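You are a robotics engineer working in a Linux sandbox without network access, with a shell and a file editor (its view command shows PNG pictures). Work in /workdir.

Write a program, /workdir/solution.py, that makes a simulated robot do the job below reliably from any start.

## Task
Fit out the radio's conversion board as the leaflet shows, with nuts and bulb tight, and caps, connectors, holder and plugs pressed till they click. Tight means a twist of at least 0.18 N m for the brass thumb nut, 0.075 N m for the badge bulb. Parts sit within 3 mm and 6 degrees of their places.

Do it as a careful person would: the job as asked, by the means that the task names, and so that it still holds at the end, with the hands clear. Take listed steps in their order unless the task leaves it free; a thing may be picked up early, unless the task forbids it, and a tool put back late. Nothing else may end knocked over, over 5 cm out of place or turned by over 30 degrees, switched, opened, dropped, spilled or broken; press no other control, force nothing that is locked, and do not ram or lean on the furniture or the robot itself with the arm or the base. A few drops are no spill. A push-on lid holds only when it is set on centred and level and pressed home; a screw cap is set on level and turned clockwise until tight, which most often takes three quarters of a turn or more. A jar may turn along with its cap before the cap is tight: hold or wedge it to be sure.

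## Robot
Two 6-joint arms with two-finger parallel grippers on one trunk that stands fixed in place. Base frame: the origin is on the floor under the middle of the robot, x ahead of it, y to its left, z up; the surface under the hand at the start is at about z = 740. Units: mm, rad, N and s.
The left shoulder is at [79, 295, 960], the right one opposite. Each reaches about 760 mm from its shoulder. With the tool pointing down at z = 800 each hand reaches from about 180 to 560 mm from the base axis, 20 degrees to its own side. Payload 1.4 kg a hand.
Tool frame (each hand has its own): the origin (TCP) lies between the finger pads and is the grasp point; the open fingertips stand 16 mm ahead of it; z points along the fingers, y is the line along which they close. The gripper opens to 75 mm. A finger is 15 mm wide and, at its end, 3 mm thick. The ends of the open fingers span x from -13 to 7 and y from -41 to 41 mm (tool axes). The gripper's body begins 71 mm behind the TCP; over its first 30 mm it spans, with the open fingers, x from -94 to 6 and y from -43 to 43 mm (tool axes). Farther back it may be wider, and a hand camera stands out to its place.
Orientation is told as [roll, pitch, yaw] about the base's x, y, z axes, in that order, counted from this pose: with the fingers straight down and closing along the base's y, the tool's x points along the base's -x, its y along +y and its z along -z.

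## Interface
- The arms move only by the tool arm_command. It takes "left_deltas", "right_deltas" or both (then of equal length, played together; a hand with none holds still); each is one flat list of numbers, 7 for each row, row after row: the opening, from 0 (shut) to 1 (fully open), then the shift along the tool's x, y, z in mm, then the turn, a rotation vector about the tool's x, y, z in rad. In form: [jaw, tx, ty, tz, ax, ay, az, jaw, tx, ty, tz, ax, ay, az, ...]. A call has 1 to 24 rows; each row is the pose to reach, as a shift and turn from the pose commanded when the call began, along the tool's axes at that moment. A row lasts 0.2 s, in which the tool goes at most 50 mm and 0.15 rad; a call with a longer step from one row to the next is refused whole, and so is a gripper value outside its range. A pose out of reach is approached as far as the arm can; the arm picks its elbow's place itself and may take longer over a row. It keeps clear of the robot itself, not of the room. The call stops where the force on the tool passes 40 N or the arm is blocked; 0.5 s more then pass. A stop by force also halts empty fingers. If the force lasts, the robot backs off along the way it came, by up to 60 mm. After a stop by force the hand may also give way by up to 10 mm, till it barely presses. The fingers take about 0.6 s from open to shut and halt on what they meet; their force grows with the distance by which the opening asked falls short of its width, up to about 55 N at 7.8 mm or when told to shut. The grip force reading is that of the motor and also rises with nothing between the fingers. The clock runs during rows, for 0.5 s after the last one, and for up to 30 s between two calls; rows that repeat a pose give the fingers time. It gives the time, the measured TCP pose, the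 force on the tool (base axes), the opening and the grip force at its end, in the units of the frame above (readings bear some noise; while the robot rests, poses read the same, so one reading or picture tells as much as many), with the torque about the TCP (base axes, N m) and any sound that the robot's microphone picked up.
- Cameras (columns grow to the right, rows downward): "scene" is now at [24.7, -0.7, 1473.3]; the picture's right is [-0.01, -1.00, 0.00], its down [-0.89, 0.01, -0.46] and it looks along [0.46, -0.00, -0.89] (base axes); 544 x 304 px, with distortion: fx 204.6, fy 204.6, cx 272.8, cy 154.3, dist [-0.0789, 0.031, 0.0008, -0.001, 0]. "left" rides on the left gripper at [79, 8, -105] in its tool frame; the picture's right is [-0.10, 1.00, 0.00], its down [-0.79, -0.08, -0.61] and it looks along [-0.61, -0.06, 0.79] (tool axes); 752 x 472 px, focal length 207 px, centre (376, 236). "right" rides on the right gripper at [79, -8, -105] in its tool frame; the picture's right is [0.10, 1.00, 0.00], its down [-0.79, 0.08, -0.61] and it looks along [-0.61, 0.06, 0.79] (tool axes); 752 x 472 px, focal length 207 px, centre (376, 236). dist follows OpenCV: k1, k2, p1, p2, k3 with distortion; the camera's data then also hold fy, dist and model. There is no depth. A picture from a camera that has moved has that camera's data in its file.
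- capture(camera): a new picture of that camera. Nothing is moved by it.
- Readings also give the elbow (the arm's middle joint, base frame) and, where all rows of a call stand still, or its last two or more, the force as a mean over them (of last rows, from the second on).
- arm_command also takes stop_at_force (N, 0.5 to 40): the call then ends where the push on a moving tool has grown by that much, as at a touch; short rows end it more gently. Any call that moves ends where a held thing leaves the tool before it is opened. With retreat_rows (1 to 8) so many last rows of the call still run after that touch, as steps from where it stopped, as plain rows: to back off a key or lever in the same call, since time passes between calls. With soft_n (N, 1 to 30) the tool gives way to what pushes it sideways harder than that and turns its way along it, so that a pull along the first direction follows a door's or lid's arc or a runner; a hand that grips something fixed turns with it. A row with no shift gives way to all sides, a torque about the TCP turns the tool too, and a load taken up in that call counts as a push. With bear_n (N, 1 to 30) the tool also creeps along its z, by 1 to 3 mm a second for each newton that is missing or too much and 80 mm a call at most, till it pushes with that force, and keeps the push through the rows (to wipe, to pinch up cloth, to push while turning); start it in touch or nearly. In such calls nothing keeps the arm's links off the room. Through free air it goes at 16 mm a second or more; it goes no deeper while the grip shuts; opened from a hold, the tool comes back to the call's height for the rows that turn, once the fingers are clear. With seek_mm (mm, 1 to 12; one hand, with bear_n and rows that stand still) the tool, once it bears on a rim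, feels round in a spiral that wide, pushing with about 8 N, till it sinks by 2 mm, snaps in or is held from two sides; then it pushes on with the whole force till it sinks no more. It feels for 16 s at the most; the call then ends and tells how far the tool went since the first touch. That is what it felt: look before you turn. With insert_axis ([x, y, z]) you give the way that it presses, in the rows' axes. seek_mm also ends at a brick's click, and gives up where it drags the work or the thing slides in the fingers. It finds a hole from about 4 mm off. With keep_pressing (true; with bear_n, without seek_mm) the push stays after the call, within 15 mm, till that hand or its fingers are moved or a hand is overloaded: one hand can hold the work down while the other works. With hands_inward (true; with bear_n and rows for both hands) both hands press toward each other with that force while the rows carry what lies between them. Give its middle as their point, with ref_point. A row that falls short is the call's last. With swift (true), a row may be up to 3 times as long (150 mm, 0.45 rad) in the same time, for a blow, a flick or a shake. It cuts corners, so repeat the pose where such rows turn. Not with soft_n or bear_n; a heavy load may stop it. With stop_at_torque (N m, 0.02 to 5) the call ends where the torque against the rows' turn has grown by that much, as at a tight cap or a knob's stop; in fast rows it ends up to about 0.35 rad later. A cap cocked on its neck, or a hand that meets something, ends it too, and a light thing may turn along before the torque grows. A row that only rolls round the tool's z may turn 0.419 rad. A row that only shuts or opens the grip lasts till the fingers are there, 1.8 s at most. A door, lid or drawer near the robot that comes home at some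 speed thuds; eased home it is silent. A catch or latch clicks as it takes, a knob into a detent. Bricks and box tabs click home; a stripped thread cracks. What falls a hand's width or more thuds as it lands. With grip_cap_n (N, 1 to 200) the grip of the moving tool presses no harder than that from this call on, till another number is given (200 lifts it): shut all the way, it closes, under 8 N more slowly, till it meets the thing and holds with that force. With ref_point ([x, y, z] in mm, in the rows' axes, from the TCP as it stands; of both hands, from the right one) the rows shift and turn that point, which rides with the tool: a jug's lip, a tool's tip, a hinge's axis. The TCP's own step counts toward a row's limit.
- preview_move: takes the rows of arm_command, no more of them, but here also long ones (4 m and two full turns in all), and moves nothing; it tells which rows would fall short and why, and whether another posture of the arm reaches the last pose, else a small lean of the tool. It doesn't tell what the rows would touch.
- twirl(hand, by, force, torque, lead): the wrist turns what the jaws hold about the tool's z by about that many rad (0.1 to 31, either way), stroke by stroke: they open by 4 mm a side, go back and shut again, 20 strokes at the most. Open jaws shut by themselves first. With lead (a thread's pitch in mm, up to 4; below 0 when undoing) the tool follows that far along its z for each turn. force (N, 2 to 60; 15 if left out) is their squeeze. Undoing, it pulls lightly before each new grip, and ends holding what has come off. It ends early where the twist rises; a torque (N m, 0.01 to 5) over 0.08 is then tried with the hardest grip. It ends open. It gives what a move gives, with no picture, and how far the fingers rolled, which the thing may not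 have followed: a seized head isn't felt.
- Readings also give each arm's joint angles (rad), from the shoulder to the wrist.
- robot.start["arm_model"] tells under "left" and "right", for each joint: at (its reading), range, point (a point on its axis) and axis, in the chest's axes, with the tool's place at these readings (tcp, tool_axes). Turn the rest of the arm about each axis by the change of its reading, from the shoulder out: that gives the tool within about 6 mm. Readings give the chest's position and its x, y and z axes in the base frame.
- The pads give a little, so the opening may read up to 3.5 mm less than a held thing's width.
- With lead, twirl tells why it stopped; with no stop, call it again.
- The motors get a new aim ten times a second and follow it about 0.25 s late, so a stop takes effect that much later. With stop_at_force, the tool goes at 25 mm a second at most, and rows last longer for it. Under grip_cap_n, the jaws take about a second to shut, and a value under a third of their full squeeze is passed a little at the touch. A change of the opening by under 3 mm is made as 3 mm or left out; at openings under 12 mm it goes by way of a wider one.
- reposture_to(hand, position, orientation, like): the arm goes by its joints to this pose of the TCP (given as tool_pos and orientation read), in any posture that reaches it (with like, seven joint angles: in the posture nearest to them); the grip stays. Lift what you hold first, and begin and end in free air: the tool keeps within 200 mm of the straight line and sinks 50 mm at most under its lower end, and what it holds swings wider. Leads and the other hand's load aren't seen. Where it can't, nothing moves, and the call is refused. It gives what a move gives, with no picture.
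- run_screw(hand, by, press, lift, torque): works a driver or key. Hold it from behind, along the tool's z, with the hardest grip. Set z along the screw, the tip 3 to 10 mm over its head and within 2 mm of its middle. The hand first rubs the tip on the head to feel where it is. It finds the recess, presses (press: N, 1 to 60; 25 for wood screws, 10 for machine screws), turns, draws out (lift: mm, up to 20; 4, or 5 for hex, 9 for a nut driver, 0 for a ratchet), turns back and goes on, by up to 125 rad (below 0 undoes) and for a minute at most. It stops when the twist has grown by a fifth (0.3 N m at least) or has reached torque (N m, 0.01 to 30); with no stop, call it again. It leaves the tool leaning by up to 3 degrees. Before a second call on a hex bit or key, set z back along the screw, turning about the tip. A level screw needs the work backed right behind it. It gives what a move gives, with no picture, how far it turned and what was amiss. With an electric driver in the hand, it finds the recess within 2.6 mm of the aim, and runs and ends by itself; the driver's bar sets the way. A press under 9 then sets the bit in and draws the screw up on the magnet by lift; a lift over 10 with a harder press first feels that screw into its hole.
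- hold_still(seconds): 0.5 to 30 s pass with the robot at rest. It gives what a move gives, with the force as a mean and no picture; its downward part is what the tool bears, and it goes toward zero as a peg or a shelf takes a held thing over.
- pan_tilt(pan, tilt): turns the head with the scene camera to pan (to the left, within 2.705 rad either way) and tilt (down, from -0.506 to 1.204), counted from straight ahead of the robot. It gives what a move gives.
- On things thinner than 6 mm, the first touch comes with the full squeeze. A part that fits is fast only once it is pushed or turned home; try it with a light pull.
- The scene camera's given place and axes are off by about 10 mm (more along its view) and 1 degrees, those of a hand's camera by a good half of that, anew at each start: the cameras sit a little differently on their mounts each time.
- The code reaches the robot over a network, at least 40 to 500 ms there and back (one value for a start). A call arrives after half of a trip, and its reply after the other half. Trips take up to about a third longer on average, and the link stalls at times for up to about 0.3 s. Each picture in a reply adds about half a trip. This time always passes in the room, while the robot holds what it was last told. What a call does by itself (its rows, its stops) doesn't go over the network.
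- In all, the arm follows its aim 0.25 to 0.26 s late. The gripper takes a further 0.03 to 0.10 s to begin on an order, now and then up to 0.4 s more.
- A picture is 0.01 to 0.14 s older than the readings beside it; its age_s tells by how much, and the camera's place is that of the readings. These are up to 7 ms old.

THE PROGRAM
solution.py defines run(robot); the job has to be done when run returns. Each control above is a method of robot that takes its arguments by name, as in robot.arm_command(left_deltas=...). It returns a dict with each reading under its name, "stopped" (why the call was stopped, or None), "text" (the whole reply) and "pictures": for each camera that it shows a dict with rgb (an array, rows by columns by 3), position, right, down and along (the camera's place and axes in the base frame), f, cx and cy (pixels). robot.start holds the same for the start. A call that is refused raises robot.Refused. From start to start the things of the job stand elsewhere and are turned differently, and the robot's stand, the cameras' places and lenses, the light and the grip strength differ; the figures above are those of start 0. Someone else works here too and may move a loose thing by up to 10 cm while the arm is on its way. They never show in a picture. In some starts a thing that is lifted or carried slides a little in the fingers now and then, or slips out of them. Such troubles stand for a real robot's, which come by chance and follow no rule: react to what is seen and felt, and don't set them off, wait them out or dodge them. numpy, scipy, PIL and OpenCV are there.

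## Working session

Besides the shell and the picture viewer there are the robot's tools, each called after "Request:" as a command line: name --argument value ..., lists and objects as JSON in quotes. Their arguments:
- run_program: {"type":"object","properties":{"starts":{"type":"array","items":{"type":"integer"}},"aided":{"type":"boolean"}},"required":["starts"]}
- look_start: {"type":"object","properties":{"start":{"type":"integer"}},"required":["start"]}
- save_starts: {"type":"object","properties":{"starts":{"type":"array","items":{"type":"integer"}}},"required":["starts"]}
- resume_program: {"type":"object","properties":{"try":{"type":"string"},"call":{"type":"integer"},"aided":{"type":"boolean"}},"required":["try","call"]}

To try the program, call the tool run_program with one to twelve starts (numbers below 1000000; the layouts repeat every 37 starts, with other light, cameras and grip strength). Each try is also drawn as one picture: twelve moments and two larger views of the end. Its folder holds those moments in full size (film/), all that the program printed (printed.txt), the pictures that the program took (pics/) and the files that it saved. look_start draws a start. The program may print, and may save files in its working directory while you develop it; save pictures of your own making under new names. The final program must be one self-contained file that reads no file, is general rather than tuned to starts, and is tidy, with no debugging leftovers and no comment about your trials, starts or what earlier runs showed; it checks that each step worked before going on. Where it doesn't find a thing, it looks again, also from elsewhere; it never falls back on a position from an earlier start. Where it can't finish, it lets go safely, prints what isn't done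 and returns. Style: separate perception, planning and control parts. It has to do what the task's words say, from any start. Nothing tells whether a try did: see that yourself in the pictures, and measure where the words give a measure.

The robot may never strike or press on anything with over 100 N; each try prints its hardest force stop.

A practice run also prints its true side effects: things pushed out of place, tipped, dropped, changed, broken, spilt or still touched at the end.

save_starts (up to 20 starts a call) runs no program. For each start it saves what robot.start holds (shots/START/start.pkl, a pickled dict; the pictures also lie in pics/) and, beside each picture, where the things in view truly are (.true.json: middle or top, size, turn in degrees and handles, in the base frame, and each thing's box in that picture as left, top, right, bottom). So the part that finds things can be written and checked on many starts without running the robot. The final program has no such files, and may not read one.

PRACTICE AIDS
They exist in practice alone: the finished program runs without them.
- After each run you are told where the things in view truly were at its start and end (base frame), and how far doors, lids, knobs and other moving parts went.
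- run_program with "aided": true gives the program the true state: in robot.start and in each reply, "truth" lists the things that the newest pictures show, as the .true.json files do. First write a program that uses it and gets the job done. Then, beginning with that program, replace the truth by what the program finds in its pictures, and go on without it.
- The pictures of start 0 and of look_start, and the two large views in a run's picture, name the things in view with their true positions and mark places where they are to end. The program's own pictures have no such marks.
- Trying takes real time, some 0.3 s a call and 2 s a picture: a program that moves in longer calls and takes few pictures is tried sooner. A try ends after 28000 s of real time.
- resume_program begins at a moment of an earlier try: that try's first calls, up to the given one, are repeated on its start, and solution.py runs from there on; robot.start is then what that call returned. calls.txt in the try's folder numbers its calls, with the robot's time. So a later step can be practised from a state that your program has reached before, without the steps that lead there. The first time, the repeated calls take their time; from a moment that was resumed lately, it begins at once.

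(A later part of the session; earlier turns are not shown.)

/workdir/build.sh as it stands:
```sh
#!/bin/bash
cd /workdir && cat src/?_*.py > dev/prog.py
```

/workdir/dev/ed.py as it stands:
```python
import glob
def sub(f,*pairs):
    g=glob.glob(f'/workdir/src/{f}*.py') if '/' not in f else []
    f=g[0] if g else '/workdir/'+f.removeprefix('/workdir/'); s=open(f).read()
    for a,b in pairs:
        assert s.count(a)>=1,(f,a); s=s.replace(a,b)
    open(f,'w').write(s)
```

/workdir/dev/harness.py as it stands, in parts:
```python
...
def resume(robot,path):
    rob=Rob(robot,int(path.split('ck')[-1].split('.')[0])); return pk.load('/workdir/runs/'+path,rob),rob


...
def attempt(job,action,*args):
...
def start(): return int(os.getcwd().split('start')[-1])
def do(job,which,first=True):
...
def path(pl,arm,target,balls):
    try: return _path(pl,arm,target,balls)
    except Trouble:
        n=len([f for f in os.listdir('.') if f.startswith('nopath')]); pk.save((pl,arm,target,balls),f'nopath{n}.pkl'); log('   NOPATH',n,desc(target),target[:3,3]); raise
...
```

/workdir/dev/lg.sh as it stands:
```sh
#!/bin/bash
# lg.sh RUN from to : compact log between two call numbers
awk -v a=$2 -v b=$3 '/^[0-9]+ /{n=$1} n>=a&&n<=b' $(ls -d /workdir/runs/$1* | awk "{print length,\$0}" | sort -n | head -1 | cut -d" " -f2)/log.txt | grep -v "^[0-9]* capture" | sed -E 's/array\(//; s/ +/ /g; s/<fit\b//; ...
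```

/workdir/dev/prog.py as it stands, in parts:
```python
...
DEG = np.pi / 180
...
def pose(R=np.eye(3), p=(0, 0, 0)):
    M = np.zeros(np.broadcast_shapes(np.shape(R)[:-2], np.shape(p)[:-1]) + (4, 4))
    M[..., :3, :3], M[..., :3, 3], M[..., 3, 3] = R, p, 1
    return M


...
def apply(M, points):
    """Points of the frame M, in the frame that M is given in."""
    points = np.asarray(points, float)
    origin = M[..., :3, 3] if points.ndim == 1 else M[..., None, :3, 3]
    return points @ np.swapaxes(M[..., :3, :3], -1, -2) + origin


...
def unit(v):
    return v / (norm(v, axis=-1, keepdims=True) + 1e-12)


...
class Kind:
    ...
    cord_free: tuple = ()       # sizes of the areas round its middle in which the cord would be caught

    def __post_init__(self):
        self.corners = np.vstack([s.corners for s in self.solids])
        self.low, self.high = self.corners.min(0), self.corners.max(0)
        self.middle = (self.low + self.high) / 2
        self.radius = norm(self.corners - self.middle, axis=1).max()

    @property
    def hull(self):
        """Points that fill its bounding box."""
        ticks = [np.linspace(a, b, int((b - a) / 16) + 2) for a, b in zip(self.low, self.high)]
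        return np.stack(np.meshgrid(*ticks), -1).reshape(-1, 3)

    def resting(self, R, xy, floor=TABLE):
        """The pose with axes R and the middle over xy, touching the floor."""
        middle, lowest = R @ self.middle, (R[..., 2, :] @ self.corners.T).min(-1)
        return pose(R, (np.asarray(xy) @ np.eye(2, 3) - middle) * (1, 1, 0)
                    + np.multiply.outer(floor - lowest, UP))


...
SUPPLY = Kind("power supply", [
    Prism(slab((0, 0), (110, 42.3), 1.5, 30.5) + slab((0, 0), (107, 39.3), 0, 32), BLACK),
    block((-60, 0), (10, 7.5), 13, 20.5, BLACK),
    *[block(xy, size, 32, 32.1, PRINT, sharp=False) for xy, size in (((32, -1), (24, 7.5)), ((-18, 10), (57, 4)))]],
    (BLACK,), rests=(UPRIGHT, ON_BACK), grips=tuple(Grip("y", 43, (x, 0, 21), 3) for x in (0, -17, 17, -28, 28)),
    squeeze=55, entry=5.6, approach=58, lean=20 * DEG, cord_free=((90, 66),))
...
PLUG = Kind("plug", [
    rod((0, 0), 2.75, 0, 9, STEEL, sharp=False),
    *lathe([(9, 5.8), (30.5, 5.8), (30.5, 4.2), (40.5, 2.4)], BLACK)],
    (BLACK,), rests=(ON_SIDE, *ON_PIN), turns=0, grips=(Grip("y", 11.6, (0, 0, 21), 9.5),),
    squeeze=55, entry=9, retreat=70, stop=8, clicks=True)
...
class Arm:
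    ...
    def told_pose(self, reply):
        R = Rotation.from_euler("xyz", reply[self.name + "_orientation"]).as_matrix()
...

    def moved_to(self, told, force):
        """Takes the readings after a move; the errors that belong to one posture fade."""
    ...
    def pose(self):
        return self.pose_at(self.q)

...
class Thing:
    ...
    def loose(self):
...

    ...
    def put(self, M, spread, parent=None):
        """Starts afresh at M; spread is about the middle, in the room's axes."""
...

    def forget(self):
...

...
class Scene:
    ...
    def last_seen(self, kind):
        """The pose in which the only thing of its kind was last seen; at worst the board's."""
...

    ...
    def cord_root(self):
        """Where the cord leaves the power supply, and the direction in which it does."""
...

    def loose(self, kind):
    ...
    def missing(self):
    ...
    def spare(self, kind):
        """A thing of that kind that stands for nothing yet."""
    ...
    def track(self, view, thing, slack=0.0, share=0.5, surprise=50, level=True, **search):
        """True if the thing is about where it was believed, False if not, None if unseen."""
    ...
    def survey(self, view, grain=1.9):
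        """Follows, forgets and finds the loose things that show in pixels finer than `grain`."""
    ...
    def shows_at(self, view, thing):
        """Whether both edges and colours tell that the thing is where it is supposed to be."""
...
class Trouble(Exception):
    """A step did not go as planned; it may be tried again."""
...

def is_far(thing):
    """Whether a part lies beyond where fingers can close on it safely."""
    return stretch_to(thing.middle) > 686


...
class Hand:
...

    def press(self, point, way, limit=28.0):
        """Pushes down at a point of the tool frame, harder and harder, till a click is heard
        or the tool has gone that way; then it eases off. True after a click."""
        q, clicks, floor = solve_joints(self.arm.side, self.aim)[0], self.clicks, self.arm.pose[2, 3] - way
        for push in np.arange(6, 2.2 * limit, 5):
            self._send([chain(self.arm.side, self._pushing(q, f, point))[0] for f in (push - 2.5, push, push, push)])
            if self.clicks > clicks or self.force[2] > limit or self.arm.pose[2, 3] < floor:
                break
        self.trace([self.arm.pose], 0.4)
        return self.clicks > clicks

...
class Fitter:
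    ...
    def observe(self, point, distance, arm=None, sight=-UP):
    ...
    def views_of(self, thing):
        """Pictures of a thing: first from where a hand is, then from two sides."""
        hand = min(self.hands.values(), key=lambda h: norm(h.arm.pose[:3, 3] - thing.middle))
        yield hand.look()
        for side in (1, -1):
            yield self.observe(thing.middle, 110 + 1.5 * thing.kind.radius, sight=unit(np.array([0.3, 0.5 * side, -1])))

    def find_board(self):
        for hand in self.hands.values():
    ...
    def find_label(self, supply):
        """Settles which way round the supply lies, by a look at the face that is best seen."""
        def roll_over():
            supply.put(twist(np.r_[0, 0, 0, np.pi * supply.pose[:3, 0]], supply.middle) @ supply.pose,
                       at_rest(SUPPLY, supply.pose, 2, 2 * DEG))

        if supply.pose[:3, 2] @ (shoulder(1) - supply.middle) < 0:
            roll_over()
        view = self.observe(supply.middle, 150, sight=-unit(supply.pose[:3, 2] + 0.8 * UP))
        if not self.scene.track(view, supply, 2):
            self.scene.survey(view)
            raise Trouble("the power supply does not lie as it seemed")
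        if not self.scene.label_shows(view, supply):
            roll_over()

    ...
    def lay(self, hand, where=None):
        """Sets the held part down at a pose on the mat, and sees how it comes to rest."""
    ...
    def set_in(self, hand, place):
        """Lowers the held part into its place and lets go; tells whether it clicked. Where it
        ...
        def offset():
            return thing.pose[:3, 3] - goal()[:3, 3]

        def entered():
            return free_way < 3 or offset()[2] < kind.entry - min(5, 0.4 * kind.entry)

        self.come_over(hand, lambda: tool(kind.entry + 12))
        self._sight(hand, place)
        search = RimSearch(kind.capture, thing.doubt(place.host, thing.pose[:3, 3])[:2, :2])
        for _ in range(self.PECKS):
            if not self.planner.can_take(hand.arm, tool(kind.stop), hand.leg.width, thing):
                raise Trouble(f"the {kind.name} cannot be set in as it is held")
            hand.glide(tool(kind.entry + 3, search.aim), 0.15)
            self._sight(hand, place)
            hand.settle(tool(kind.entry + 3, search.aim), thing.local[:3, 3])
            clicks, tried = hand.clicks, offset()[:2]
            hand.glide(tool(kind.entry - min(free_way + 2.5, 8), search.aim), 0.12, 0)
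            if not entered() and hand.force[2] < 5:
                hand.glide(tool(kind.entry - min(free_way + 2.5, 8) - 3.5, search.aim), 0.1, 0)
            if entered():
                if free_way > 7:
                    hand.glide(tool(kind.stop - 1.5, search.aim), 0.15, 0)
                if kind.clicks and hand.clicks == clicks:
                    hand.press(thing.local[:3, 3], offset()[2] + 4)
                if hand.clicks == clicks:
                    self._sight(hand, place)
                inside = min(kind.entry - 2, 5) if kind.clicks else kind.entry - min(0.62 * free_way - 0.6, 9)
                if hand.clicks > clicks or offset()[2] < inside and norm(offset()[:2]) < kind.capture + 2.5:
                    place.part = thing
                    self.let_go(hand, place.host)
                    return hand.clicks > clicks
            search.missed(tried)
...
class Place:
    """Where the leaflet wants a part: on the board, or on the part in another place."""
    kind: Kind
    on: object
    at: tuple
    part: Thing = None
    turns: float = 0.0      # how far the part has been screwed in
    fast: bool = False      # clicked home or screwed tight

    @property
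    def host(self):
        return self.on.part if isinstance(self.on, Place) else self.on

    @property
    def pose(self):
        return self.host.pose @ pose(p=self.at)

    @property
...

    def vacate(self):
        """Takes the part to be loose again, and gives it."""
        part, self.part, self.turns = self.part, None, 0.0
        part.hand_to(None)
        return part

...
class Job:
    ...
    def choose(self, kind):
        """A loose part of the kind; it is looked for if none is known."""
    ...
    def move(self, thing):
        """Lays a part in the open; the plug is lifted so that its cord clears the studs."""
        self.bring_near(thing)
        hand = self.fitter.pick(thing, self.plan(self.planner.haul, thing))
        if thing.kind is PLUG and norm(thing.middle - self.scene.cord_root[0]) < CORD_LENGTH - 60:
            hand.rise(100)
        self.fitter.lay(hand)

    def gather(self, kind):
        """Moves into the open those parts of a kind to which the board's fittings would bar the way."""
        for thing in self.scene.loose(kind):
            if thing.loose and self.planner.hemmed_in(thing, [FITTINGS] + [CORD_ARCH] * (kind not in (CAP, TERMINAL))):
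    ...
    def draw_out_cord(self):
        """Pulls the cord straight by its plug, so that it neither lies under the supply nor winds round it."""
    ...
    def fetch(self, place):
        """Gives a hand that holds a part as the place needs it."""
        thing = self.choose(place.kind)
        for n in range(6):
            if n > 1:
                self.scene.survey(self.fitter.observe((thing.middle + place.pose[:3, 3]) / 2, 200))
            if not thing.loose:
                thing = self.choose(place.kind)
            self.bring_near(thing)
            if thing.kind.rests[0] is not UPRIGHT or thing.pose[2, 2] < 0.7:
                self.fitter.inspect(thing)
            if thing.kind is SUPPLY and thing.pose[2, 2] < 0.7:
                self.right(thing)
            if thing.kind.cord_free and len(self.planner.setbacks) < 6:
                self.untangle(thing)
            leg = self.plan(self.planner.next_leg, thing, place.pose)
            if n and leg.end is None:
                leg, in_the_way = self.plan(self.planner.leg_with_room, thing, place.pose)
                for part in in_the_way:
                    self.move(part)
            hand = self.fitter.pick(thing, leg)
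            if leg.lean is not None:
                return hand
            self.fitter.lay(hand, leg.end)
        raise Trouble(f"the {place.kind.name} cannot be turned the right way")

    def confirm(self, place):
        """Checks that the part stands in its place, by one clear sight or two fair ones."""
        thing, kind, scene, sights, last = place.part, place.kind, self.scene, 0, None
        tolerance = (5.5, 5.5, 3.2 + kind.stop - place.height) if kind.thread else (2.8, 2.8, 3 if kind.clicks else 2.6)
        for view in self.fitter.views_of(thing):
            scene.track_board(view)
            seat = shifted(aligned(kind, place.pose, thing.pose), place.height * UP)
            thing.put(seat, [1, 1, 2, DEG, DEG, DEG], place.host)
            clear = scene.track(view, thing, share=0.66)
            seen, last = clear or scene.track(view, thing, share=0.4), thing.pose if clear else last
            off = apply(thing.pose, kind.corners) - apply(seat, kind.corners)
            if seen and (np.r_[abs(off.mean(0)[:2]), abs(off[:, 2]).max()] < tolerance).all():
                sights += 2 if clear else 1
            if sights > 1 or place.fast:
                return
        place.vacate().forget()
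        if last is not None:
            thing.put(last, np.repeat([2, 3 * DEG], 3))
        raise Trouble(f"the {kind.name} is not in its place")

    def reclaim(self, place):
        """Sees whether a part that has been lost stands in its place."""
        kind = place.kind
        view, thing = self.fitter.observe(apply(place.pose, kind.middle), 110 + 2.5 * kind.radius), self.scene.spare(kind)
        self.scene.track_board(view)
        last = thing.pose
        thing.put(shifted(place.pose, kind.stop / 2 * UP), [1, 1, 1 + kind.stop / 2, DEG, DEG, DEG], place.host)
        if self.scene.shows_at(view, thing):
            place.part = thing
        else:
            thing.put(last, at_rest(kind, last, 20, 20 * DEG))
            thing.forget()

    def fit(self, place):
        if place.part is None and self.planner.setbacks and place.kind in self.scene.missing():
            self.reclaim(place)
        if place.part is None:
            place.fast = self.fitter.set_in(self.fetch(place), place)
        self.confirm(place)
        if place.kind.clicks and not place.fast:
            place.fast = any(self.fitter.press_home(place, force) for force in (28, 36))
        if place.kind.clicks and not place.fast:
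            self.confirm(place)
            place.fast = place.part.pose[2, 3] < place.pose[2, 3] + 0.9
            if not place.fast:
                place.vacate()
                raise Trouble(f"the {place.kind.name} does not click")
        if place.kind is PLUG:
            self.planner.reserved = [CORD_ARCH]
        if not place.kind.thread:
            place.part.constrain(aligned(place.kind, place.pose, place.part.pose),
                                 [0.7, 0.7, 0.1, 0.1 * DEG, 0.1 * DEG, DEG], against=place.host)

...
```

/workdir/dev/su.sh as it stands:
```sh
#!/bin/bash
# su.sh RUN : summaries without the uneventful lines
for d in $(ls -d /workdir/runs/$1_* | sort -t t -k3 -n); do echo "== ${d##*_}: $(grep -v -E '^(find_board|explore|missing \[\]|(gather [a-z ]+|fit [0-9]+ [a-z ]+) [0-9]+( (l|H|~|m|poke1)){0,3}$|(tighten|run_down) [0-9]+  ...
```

View /workdir/v/a.png

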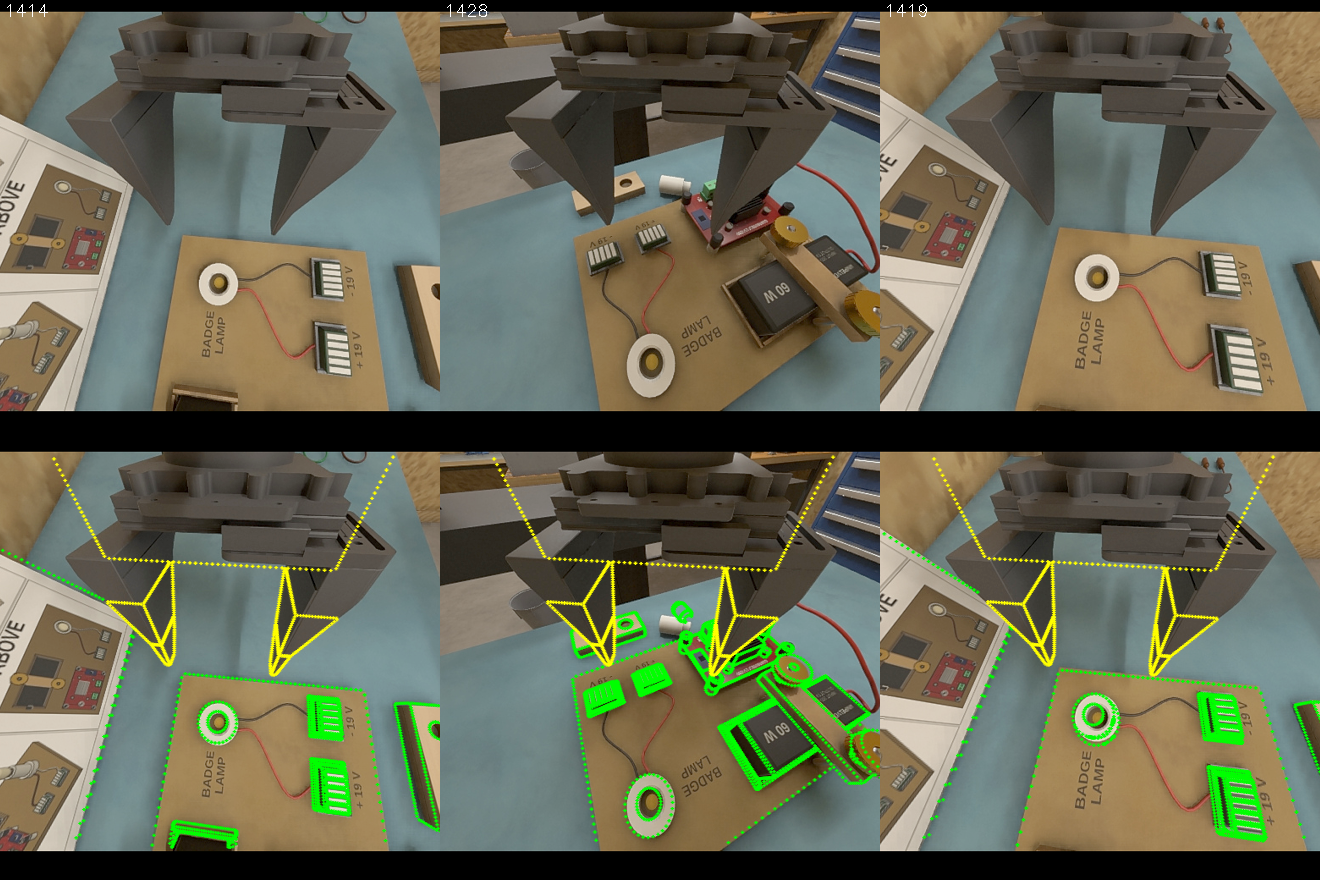

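```bash
cd /workdir/dev; cat > c43.py <<'E'
import ed
ed.sub('i_j',
('''    fast: bool = False      # clicked home or screwed tight
''','''    fast: bool = False      # clicked home or screwed tight
    tried: bool = False     # whether a part has been brought to it
'''),
('''    def vacate(self):''','''    @property
    def leeway(self):
        """How far aside and how much too high the part may stand, and still get home."""
        kind = self.kind
        if kind.thread:
            return 5.5, 3.2 + kind.stop - self.height
        if kind.clicks:
            return max(2.8, kind.high[2] / 9), np.clip(0.65 * kind.entry, 3, kind.stop + 1.5)
        return 2.8, 2.6

    def vacate(self):'''),
('''        self.fitter.lay(hand)
        self.scene.survey(self.fitter.observe(apply(self.scene.last_seen(SUPPLY), SUPPLY.middle), 200))
''','''        self.fitter.lay(hand)
        for supply in self.scene.loose(SUPPLY):
            supply.forget()
        self.scene.survey(self.fitter.observe(self.scene.cord_root[0], 200))
'''),
('''        thing = self.choose(place.kind)
        for n in range(6):
''','''        thing = self.choose(place.kind)
        if thing.kind is SUPPLY and place.tried and len(self.planner.setbacks) % 2:
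            self.draw_out_cord()
        for n in range(6):
'''),
('''        tolerance = (5.5, 5.5, 3.2 + kind.stop - place.height) if kind.thread else (2.8, 2.8, 3 if kind.clicks else 2.6)
''','''        aside, over = place.leeway
        spread = np.array([1, 1, 2, DEG, DEG, DEG]) * (aside / 2.8 if kind.clicks and not place.fast else 1)
'''),
('''            thing.put(seat, [1, 1, 2, DEG, DEG, DEG], place.host)
            clear = scene.track(view, thing, share=0.66)
            seen, last = clear or scene.track(view, thing, share=0.4), thing.pose if clear else last
            off = apply(thing.pose, kind.corners) - apply(seat, kind.corners)
            if seen and (np.r_[abs(off.mean(0)[:2]), abs(off[:, 2]).max()] < tolerance).all():
                sights += 2 if clear else 1
            if sights > 1 or place.fast:
                return
''','''            thing.put(seat, spread, place.host)
            clear = scene.track(view, thing, share=0.66)
            seen = clear or scene.track(view, thing, share=0.4)
            off = apply(thing.pose, kind.corners) - apply(seat, kind.corners)
            if seen and abs(off.mean(0)[:2]).max() < aside and abs(off[:, 2]).max() < over:
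                sights += 2 if clear else 1
            if sights > 1 or place.fast:
                return
            if clear or seen and scene.shows_at(view, thing):
                last = thing.pose
'''),
('''        view, thing = self.fitter.observe(apply(place.pose, kind.middle), 110 + 2.5 * kind.radius), self.scene.spare(kind)
''','''        sight = slant(kind, (-1) ** len(self.planner.setbacks))
        view = self.fitter.observe(apply(place.pose, kind.middle), 110 + 2.5 * kind.radius, sight=sight)
        thing = self.scene.spare(kind)
'''),
('''        if place.part is None and self.planner.setbacks and place.kind in self.scene.missing():''',
 '''        if place.part is None and place.tried and place.kind in self.scene.missing():'''),
('''            place.fast = self.fitter.set_in(self.fetch(place), place)
''','''            hand, place.tried = self.fetch(place), True
            place.fast = self.fitter.set_in(hand, place)
'''))
ed.sub('h_s',
('''sight=unit(np.array([0.3, 0.5 * side, -1])))

    def find_board''','''sight=slant(thing.kind, side))

    def find_board'''),
('''            self.scene.survey(view)
            raise Trouble("the power supply does not lie as it seemed")''','''            supply.forget()
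            self.scene.survey(view)
            raise Trouble("the power supply does not lie as it seemed")'''),
('''        for _ in range(self.PECKS):''','''        for peck in range(self.PECKS):'''),
('''hand.press(thing.local[:3, 3], offset()[2] + 4)''','''hand.press(thing.local[:3, 3], offset()[2] + 4, 28 if peck < 2 else 33)'''))
ed.sub('g_c',('def press(self, point, way, limit=28.0):','def press(self, point, way, limit):'))
ed.sub('f_p',('''def is_far(thing):''','''def slant(kind, side):
    """A line of sight from one side that shows how high a part stands."""
    return unit(np.array([0.3, (0.4 + kind.high[2] / 100) * side, -1]))


def is_far(thing):'''))
E
python c43.py; cd ..; ./build.sh; python -c "
import sys; sys.path.insert(0,'dev'); import prog"; cat dev/pk.py
cat > solution.py <<'E'
import sys; sys.path.insert(0,'/workdir/dev')
from harness import *
def run(robot):
    ck,steps={263:(991,[18,19]),264:(522,[11,12]),292:(564,[11,12])}[start()]
    job,rob=resume(robot,f'052_start{start()}/ck{ck}.pkl'); do(job,steps,False)
E
```

```text
import pickle,prog
KN={v.name:v for v in vars(prog).values() if isinstance(v,prog.Kind)}
class P(pickle.Pickler):
    def persistent_id(s,o): return o.name if isinstance(o,prog.Kind) else '#robot' if getattr(type(o),'IS_ROBOT',0) else None
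def save(o,f):
    with open(f,'wb') as h: P(h).dump(o)
def load(f,robot=None):
    class U(pickle.Unpickler):
        def persistent_load(s,n): return robot if n=='#robot' else KN[n]
    job=U(open(f,'rb')).load()
    if hasattr(job,'planner'): job.planner.__dict__.setdefault('overlooked',[]); job.planner.__dict__.setdefault('booked',{})
    return job
```

```bash
cd /workdir/dev; python - <<'E'
import ed
ed.sub('i_j',('''        for supply in self.scene.loose(SUPPLY):
            supply.forget()
        self.scene.survey(self.fitter.observe(self.scene.cord_root[0], 200))
''','''        view = self.fitter.observe(self.scene.cord_root[0], 200)
        for supply in self.scene.loose(SUPPLY):
            supply.forget()
        self.scene.survey(view)
'''))
E
cd ..; ./build.sh; ls runs/052_start263/ck99* runs/052_start264/ck52* runs/052_start292/ck56*
```

```text
runs/052_start263/ck991.pkl
runs/052_start264/ck522.pkl
runs/052_start292/ck564.pkl
```

Request:
resume_program --try "052_start264" --call 522

```text
start 264: the program ran to its end; ended at 923 s after 96 calls; force stops 0; side effects: none; picture: runs/053_start264/film.png
truly, at the start (base frame, mm): conversion board middle [475.0, -20.0, 778.0], turned -90.0 degrees; red amplifier module middle [423.0, -431.0, 751.0], turned 86.0 degrees; white spacer middle [500.0, -227.0, 747.0], turned 137.0 degrees; white spacer middle [603.0, -141.0, 747.0], turned 140.0 degrees; white spacer middle [353.0, -358.0, 747.0], turned 109.0 degrees; white spacer middle [325.0, -230.0, 747.0], turned -125.0 degrees; black power supply middle [638.0, 276.0, 756.0], turned 79.0 degrees; wooden clamp bar middle [547.0, 179.0, 746.0], turned -78.0 degrees; black post cap middle [394.0, -248.0, 746.0],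 turned -152.0 degrees; black post cap middle [456.0, -216.0, 746.0], turned 95.0 degrees; black post cap middle [638.0, -321.0, 746.0], turned -89.0 degrees; black post cap middle [399.0, -213.0, 746.0], turned 160.0 degrees; green terminal block middle [306.0, -392.0, 746.0], turned -88.0 degrees; green terminal block middle [505.0, -175.0, 746.0], turned 1.0 degrees; brass thumb nut middle [511.0, 233.0, 747.0], turned -166.0 degrees; brass thumb nut middle [272.0, 68.0, 747.0], turned 112.0 degrees
truly, at the end (base frame, mm): conversion board middle [475.0, -20.0, 778.0], turned -90.0 degrees; red amplifier module middle [432.0, 42.0, 780.0], turned -90.0 degrees; black power supply middle [528.0, 43.0, 771.0], turned -90.0 degrees; wooden clamp bar middle [527.0, 38.0, 793.0], turned -90.0 degrees; black post cap middle [463.0, 91.0, 778.0], turned 32.0 degrees; black post cap middle [463.0, -7.0, 778.0], turned 34.0 degrees; green terminal block middle [405.0, 24.0, 782.0], turned 89.0 degrees; green terminal block middle [405.0, 60.0, 782.0], turned 90.0 degrees; brass thumb nut middle [315.0, 350.0, 747.0], turned -92.0 degrees; brass thumb nut middle [272.0, 68.0, 747.0], turned 112.0 degrees; green lever connector middle [284.0, 299.0, 747.0], turned -113.0 degrees; green lever connector middle [319.0, 125.0, 747.0], turned 150.0 degrees; badge lamp holder middle [328.0, -15.0, 753.0], turned 7.0 degrees; badge bulb middle [337.0, 32.0, 750.0], turned 74.0 degrees; supply plug middle [475.0, 190.0, 748.0], turned 23.0 degrees; brown test lead middle [325.0, -608.0, 743.0]
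```

```bash
cd /workdir; dev/su.sh 053 420; dev/lg.sh 053_start264 522 640 125 | grep -E "LEG|LEAD|MISSED|TROUBLE|CORD" | head -30
```

```text
== start264: 11 power supply 522 CORD H l H l s ~ ^;clear_cord 11 power supply 588;cpu 16 calls 618 left [];
 CORD True
 LEG plug [555. 281. 746.] left yaw 15 tilt 20 askew 37.95 lean -0.00 axis [-0. 1. -0.03]
 CORD False
 LEG power supply [642. 292. 756.] left yaw 64 tilt 46 askew 75.0 lean -0.10 axis [0.28 0.96 -0.1 ]
 CORD False
 LEG power supply [478. 344. 756.] left yaw 21 tilt 25 -> yaw -89 tilt 25 final lean 0.00 width 43
 LEAD IN
 CORD False
 CORD False
 LEG clamp bar [325. 239. 746.] left yaw -93 tilt 20 -> yaw 1 tilt 20 final lean -0.00 width 22
```

Request:
resume_program --try "052_start263" --call 991

```text
start 263: the program ran to its end; ended at 2227 s after 225 calls; force stops 0; side effects: none; picture: runs/054_start263/film.png
truly, at the start (base frame, mm): conversion board middle [562.0, 125.0, 778.0], turned -92.0 degrees; red amplifier module middle [716.0, -184.0, 751.0], turned 92.0 degrees; white spacer middle [583.0, -147.0, 747.0], turned 96.0 degrees; white spacer middle [429.0, 172.0, 747.0], turned -111.0 degrees; white spacer middle [480.0, -222.0, 747.0], turned -7.0 degrees; white spacer middle [485.0, -59.0, 747.0], turned 171.0 degrees; black power supply middle [678.0, 337.0, 756.0], turned -108.0 degrees; wooden clamp bar middle [453.0, 396.0, 746.0], turned -133.0 degrees; black post cap middle [417.0, -36.0, 746.0], turned -80.0 degrees; black post cap middle [445.0, -220.0, 746.0], turned 41.0 degrees; black post cap middle [436.0, -167.0, 746.0], turned 68.0 degrees; black post cap middle [407.0, -95.0, 746.0], turned -7.0 degrees; green terminal block middle [523.0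, -261.0, 746.0], turned -23.0 degrees; green terminal block middle [378.0, 105.0, 746.0], turned 101.0 degrees; brass thumb nut middle [706.0, 182.0, 747.0], turned -130.0 degrees; brass thumb nut middle [409.0, 220.0, 747.0], turned -114.0 degrees
truly, at the end (base frame, mm): conversion board middle [561.0, 126.0, 778.0], turned -92.0 degrees; red amplifier module middle [520.0, 190.0, 780.0], turned -91.0 degrees; white spacer middle [550.0, 140.0, 762.0], turned -35.0 degrees; black power supply middle [615.0, 186.0, 771.0], turned -93.0 degrees; wooden clamp bar middle [615.0, 182.0, 793.0], turned -91.0 degrees; black post cap middle [553.0, 237.0, 778.0], turned 96.0 degrees; black post cap middle [550.0, 139.0, 778.0], turned 178.0 degrees; green terminal block middle [492.0, 172.0, 782.0], turned 88.0 degrees; green terminal block middle [493.0, 208.0, 782.0], turned -92.0 degrees; brass thumb nut middle [581.0, 183.0, 806.0], turned -142.0 degrees; brass thumb nut middle [649.0, 181.0, 806.0], turned -67.0 degrees; green lever connector middle [506.0, 28.0, 762.0], turned -91.0 degrees; green lever connector middle [508.0, 84.0, 762.0], turned 89.0 degrees; badge lamp holder middle [608.0, 38.0, 779.0], turned 105.0 degrees; badge bulb middle [608.0, 39.0, 810.0], turned 136.0 degrees; supply plug middle [521.0, 232.0, 793.0], turned -163.0 degrees
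```

```bash
cd /workdir; dev/su.sh 054 420; dev/lg.sh 052_start264 620 628 110; cat >> dev/harness.py <<'E'
def resume_at(robot,path,n,lost=()):
    """state of an older checkpoint, arms as they stand now"""
    job,rob=resume(robot,path); rob.n=n
    for h in job.fitter.hands.values():
        h.arm.moved_to(h.arm.told_pose(robot.start),np.zeros(3)); h.arm.gap=robot.start[h.arm.name+'_finger_gap']; h.aim=h.told; h.parked=h.arm.pose[2,3]>950
    for t in job.scene.parts:
        if t.kind in lost and t.loose: t.forget()
    return job,rob
E
cat > solution.py <<'E'
import sys; sys.path.insert(0,'/workdir/dev')
from harness import *
def run(robot):
    job,rob=resume_at(robot,'052_start264/ck522.pkl',625,(SUPPLY,PLUG))
    job.scene.survey(job.fitter.observe(np.array([530,350,750.]),220))
    job.attempt(job.draw_out_cord)
    job.planner.setbacks=[]
    do(job,[11,12],False)
E
```

```text
== start263: 19 bulb 1055 l m m m m m ~ m [1118: does not go in] ~ l;cpu 17 calls 1216 left [];
620 915s l glide<lay<recover 3 [505.2 338.3 766.8] F [-4.1 -0.5 1.5]  gap 42.6 57.0
621 916s l open<let_go<lay 1 [507.2 338. 767.3] F [-3.58 0.01 0.88]  gap 50.7 0.0
622 917s l glide<withdraw<let_go 4 [504.8 338.3 796.5] F [3.5 0.8 -1.8]  gap 50.7 0.1
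 fit power supply 296 0.90 12 [-0.3 0.7 1.3 -0.9 1.7 0.1]
624 918s l open<recover<do 1 [503.9 338.5 796.4] F [4.08 0.58 -1.41]  gap 57.7 0.1
625 919s l glide<recover<do 2 [504. 338.3 803.1] F [-3.7 -0.5 -0.2]  gap 57.7 0.0
626 923s l travel<_look_at<observe 16 [530.5 307.7 841.8] F [-1.5 1.6 0.3]  gap 74.6 0.1
 CORD False
 LEG power supply [533. 355. 756.] left yaw 5 tilt 35 -> yaw -89 tilt 35 final lean 0.00 width 43
628 929s l travel<pick<fetch 17 [516. 342.2 795.5] F [-0.3 -0.4 1.9]  gap 56.7 0.0
```

Request:
resume_program --try "052_start264" --call 625

```text
start 264: the program ran to its end; ended at 1025 s after 73 calls; force stops 0; side effects: none; picture: runs/055_start264/film.png
truly, at the start (base frame, mm): conversion board middle [475.0, -20.0, 778.0], turned -90.0 degrees; red amplifier module middle [423.0, -431.0, 751.0], turned 86.0 degrees; white spacer middle [500.0, -227.0, 747.0], turned 137.0 degrees; white spacer middle [603.0, -141.0, 747.0], turned 140.0 degrees; white spacer middle [353.0, -358.0, 747.0], turned 109.0 degrees; white spacer middle [325.0, -230.0, 747.0], turned -125.0 degrees; black power supply middle [638.0, 276.0, 756.0], turned 79.0 degrees; wooden clamp bar middle [547.0, 179.0, 746.0], turned -78.0 degrees; black post cap middle [394.0, -248.0, 746.0], turned -152.0 degrees; black post cap middle [456.0, -216.0, 746.0], turned 95.0 degrees; black post cap middle [638.0, -321.0, 746.0], turned -89.0 degrees; black post cap middle [399.0, -213.0, 746.0], turned 160.0 degrees; green terminal block middle [306.0, -392.0, 746.0], turned -88.0 degrees; green terminal block middle [505.0, -175.0, 746.0], turned 1.0 degrees; brass thumb nut middle [511.0, 233.0, 747.0], turned -166.0 degrees; brass thumb nut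 middle [272.0, 68.0, 747.0], turned 112.0 degrees
truly, at the end (base frame, mm): conversion board middle [475.0, -20.0, 778.0], turned -90.0 degrees; red amplifier module middle [432.0, 42.0, 780.0], turned -90.0 degrees; black power supply middle [528.0, 43.0, 771.0], turned -90.0 degrees; wooden clamp bar middle [527.0, 38.0, 793.0], turned -90.0 degrees; black post cap middle [463.0, 91.0, 778.0], turned 32.0 degrees; black post cap middle [463.0, -7.0, 778.0], turned 34.0 degrees; green terminal block middle [405.0, 24.0, 782.0], turned 89.0 degrees; green terminal block middle [405.0, 60.0, 782.0], turned 90.0 degrees; brass thumb nut middle [315.0, 350.0, 747.0], turned -92.0 degrees; brass thumb nut middle [272.0, 68.0, 747.0], turned 112.0 degrees; green lever connector middle [284.0, 299.0, 747.0], turned -113.0 degrees; green lever connector middle [319.0, 125.0, 747.0], turned 150.0 degrees; badge lamp holder middle [328.0, -15.0, 753.0], turned 7.0 degrees; badge bulb middle [337.0, 32.0, 750.0], turned 74.0 degrees; supply plug middle [495.0, 197.0, 751.0], turned -6.0 degrees; brown test lead middle [325.0, -608.0, 743.0]
```

```bash
cd /workdir; dev/su.sh 055 420; dev/lg.sh 055_start264 625 680 125 | grep -E "LEG|LEAD|MISSED|TROUBLE|CORD|travel<draw|travel<lay"; grep -E "^[0-9]+ capture" runs/055_start264/log.txt | awk '{printf "%s:%s ", $1, $NF}' | sed -E 's/_look_at<observe<//g; s/<[a-z_<]*//g'; echo; dev/lg.sh 054_start263 1055 1120 120 | grep -E "LEG|seen|MISSED|TROUBLE|SLID" | head -32
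```

```text
== start264: draw_out_cord 627 H l;11 power supply 648 ^;clear_cord 11 power supply 673;cpu 12 calls 698 left [];
 LEG plug [485. 249. 746.] left yaw -100 tilt -0 askew 37.95 lean -0.00 axis [-0. -1. -0.02]
639 945s l travel<draw_out_cord<<module> 1 [474.6 240.8 822.3] F [5.4 -0.9 -2.4]  gap 9.9 56.9
640 947s l travel<lay<draw_out_cord 3 [479.8 240.6 778.6] F [0. -0.1 1.7]  gap 9.9 57.1
 CORD False
 LEG power supply [528. 361. 756.] left yaw -1 tilt 25 -> yaw -89 tilt 25 final lean 0.00 width 43
 LEAD IN
 CORD False
 CORD False
 LEG clamp bar [325. 240. 746.] left yaw -93 tilt 20 -> yaw 1 tilt 20 final lean -0.00 width 22
627:> 629:inspect 631:pick> 634:pick> 637:pick> 641:lay> 646:lay> 648:draw_out_cord 650:cord_by 652:pick 655:pick 658:pick 662:come_over 664:_sight 666:_sight 670:_sight 673:views_of 675:cord_by 677:cord_by 679:pick 682:pick 685:pick 687:come_over 689:_sight 691:_sight 694:_sight 697:views_of 
 LEG bulb [500. -158. 751.] right yaw 39 tilt -0 -> yaw -60 tilt -0 [444. -254. 751.] width 22.4
 LEG bulb [430. -229. 751.] right yaw 120 tilt -35 -> yaw 42 tilt 55 final lean -0.00 width 22.4
 seen [-0.8 -0.5 30.2 -0.1 0. 0. ] slid [-1.7 0.5 0.2] sd [0.4 1. ] 
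 seen [0. -0.5 20.2 -0. 0.1 -0. ] slid [-1.8 0.7 0.2] sd [0.3 1. ] 
 MISSED [0.31 -0.25] next [-0.5 0. ]
 seen [1.6 -0.7 19.8 0. -0.1 0. ] slid [-1.9 0.8 0.2] sd [0.3 1. ] 
 MISSED [-0.3 -0.47] next [1. 1.5]
 seen [2.1 0.5 20. -0. -0.1 0. ] slid [-2.1 1. 0.1] sd [0.3 1. ] 
 MISSED [1.18 1.9 ] next [-1.5 -1.5]
 seen [-3.6 0. 19.7 0.1 0.1 -0. ] slid [-2.2 1.2 0.1] sd [0.3 1. ] 
 MISSED [-0.67 -1.07] next [-2.5 -1.5]
 seen [-2.6 -1.3 21.7 -0.1 -0.2 -0. ] slid [-2.2 1.2 0.1] sd [0.3 1. ] 
 MISSED [-2.19 -1.47] next [2. 1.]
 SLID
 seen [1.8 -1.5 19.5 0. 0.3 0. ] slid [-2.5 1.1 0.1] sd [0.3 1.1] 
 MISSED [1.85 0.33] next [-1. 1.5]
 TROUBLE the bulb does not go in
```

```bash
cd /workdir; dev/lg.sh 054_start263 1076 1165 120 | grep -v "fit board" | grep -v "^ *at " | head -120 | cut -c1-110 | awk 'NR<28 || NR>84'; grep -E "^1(0[789]|1[0-6])[0-9] capture" runs/054_start263/log.txt | awk '{printf "%s:%s ", $1, $NF}' | sed -E 's/_look_at<observe<//g; s/<[a-z_<]*//g'
```

```text
1076 1967s r travel<pick<fetch 15 [385.5 -248.3 814.1] F [-3.6 -1.7 0.9]  gap 36.5 0.0
1077 1971s r travel<pick<fetch 14 [421.3 -219.9 789.5] F [-1.5 -0.8 2.3]  gap 36.5 0.0
 fit bulb 76 1.00 0 [-0.1 -0.5 -1. 0. -0. -0.1]
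1079 1973s r glide<pick<fetch 3 [421.2 -223.4 774.2] F [-0.2 -0.4 1.2]  gap 36.5 0.0
1080 1974s r glide<pick<fetch 3 [422.2 -225. 757.8] F [-3.7 -1.2 3.1]  gap 36.5 0.1
 fit bulb 92 0.96 1 [-0.4 -0.2 -1. -0.1 -0.1 -0.3]
1082 1977s r close<pick<fetch 2 [423.1 -224.8 757.9] F [-1.93 -0.11 2.66]  gap 20.6 17.9
1083 1978s r glide<rise<pick 3 [423.3 -224.9 778.7] F [2.7 1.6 -2.7]  gap 20.6 17.9
 fit bulb 64 0.79 0 [0.1 -0.2 -0.8 -0.2 -0.2 -0.3]
1085 1984s r travel<come_over 21 [606.6 35.8 862.7] F [-2.9 -0.9 1.3]  gap 20.6 18.2
 fit bulb 54 0.64 3 [4.3 4.4 -0.2 -0.1 0.1 -0. ]
 fit bulb 54 0.56 3 [4.1 4.2 -0.1 -0.2 0.1 -0. ]
 fit bulb 52 0.60 2 [3.9 4. -0.2 -1.6 1.8 -0. ]
1087 1986s r glide<come_over 3 [605.8 35.8 850.2] F [-0.1 0.4 1.6]  gap 20.6 17.7
 fit amplifier 402 0.52 2 [-0.2 -0.1 0.1 -0. -0.2 0.1]
 fit bulb 51 0.62 2 [3.9 4. -0.1 0. -0.1 -0. ]
 fit bulb 52 0.64 2 [4. 4.1 -0.1 0.1 -0.1 -0. ]
 fit bulb 52 0.62 2 [4. 4. -0. -0.7 0.8 -0. ]
 seen [-0.8 -0.5 30.2 -0.1 0. 0. ] slid [-1.7 0.5 0.2] sd [0.4 1. ] 
1089 1988s r glide 3 [605.8 37.4 840.3] F [0.5 1.8 1.9]  gap 20.6 17.7
 fit amplifier 397 0.55 1 [-0. 0.4 0. -0. -0.2 0. ]
 fit bulb 51 0.61 3 [4.2 4.2 -0.2 -0. 0. -0. ]
 fit bulb 52 0.62 3 [4.3 4.3 -0.1 -0. 0. -0. ]
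 fit bulb 54 0.59 2 [3.9 3.9 -0. -2.4 2.8 -0. ]
 seen [0. -0.5 20.2 -0. 0.1 -0. ] slid [-1.8 0.7 0.2] sd [0.3 1. ] 
1091 1990s r glide 4 [609.1 40.1 838.4] F [-1.4 -1.2 5.8]  gap 20.6 18.0
 MISSED [0.31 -0.25] next [-0.5 0. ]
 fit bulb 52 0.46 1 [0.3 0.1 -4.2 -0.1 0. -0.1]
 fit bulb 49 0.55 1 [0.2 -0.1 -5.7 0.1 0. -0. ]
 fit bulb 55 0.35 3 [0.3 0.3 -11.5 4.3 0. -0. ]
 SLID
1123 2038s r glide<lay<recover 3 [426.9 -246. 764. ] F [-1.2 0. 1. ]  gap 20.6 18.0
1124 2039s r glide<lay<recover 3 [428.6 -245.9 760. ] F [-2.8 0.2 2.1]  gap 20.6 18.0
1125 2041s r open<let_go<lay 1 [428.5 -246.1 760.3] F [-0.41 0.01 -0.27]  gap 29.6 0.1
1126 2042s r glide<withdraw<let_go 4 [429.1 -254.5 786.1] F [-0.1 0.8 -2. ]  gap 29.6 0.0
 fit bulb 64 0.83 2 [-4.6 1.1 -1.4 -0. 0.1 0.6]
1128 2044s r open<recover<do 1 [430.1 -254.5 786.6] F [-0.21 0.37 -1.58]  gap 36.5 0.0
1129 2045s r glide<recover<do 3 [430.9 -254.9 801.2] F [1.8 0.3 -2.6]  gap 36.5 0.2
1130 2049s r travel<_look_at<observe 12 [466.2 -277.3 787.9] F [-0.3 0.5 1.8]  gap 74.5 0.1
 LEG bulb [428. -230. 751.] right yaw -89 tilt -35 -> yaw -3 tilt 55 final lean -0.00 width 22.4
1132 2054s r travel<pick<fetch 13 [424.9 -247.3 784. ] F [-2. 0.5 0.8]  gap 36.5 0.2
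 fit bulb 77 0.88 2 [-0.9 0.3 -2. -0. 0.1 -0.2]
1134 2055s r glide<pick<fetch 2 [422.9 -247.6 769.9] F [-4. 1. 2.5]  gap 36.5 0.0
1135 2057s r glide<pick<fetch 3 [423.8 -244.6 755.2] F [-3.7 -0.1 4.6]  gap 36.5 0.1
 fit bulb 92 0.92 2 [0.2 0.4 -1.7 -0. 0. -0.1]
1137 2059s r settle<pick<fetch 4 [425.2 -245.1 755. ] F [-3.7 -0.1 5.3]  gap 36.5 0.1
1138 2060s r settle<pick<fetch 4 [424.9 -245. 755.3] F [3.4 -3.3 1.3]  gap 36.5 0.0
1139 2062s r settle<pick<fetch 4 [424.7 -245.6 755.2] F [-2.7 0.5 3.5]  gap 36.5 0.0
1140 2064s r settle<pick<fetch 4 [425.2 -245.3 754.9] F [1.2 -3.2 6.4]  gap 36.5 0.1
1141 2066s r close<pick<fetch 2 [423.2 -245.1 754.6] F [-0.79 -1.88 5.38]  gap 20.4 15.9
1142 2067s r glide<rise<pick 3 [421.5 -245.9 774.6] F [0.4 0.4 -2.2]  gap 20.4 16.4
 fit bulb 62 0.79 4 [0.2 1.9 -5.1 0.1 -0. 0. ]
1144 2073s r travel<come_over 21 [598.9 44.8 860. ] F [-5.9 -6.1 0.2]  gap 20.2 19.9
 fit bulb 63 0.53 1 [0. 0. 0.2 -0.1 0.1 -0. ]
 fit bulb 61 0.49 0 [0.8 0.1 0.4 -0.1 0.1 -0. ]
 fit bulb 61 0.49 0 [0.6 0.1 0.4 -0.1 0.4 -0. ]
1146 2074s r glide<come_over 2 [604.8 39.7 854. ] F [3.4 4.6 0.6]  gap 20.2 19.3
 fit amplifier 217 0.77 9 [1.5 1.9 -0.7 -0.5 0.4 -0.6]
 fit bulb 65 0.45 0 [-0.7 0. 0.1 -0.1 0.1 -0. ]
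 fit bulb 63 0.48 0 [0.3 0. 0.3 -0.1 0.1 -0. ]
 fit bulb 62 0.47 0 [-1.1 0. 0.3 -0. 2. -0. ]
 seen [-0.4 -1.7 28.8 -0.3 -0. 0. ] slid [-0. 1.6 -0.2] sd [0.4 1. ] 
1148 2076s r glide 3 [604. 41. 845.3] F [-3.4 -3.6 0.1]  gap 20.2 19.3
1070:lay 1075:lay 1078:pick 1081:pick 1084:pick 1086:come_over 1088:_sight 1090:_sight 1094:_sight 1100:_sight 1104:_sight 1109:_sight 1114:_sight 1122:lay 1127:lay 1131:inspect 1133:pick 1136:pick 1143:pick 1145:come_over 1147:_sight 1149:_sight 1154:_sight 1157:views_of 1161:views_of 1164:come_over 1166:screw 
```

```bash
cd /workdir; ls; wc -l src/*; cat build.sh; cat dev/go.sh; cat solution.py | head -30
```

```text
build.sh
dev
pics
rect.py
runs
shots
solution.py
src
src_030
src_032
src_033
src_034a
src_035
src_036
src_038
src_039
src_040
src_041
src_048
src_052
start0
topdown.py
v
   135 src/a_geometry.py
   355 src/b_models.py
   211 src/c_belief.py
   384 src/d_vision.py
   376 src/e_scene.py
   606 src/f_planning.py
   139 src/g_control.py
   418 src/h_skills.py
   331 src/i_job.py
  2955 total
#!/bin/bash
cd /workdir && cat src/?_*.py > dev/prog.py
#!/bin/bash
# go.sh 'steps' [first]
cd /workdir && ./build.sh && printf "import sys; sys.path.insert(0,'/workdir/dev')\nfrom harness import *\ndef run(robot): do(Job(Rob(robot)), $1, ${2:-True})\n" > solution.py; cat solution.py | tail -1
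import sys; sys.path.insert(0,'/workdir/dev')
from harness import *
def run(robot):
    job,rob=resume_at(robot,'052_start264/ck522.pkl',625,(SUPPLY,PLUG))
    job.scene.survey(job.fitter.observe(np.array([530,350,750.]),220))
    job.attempt(job.draw_out_cord)
    job.planner.setbacks=[]
    do(job,[11,12],False)
```

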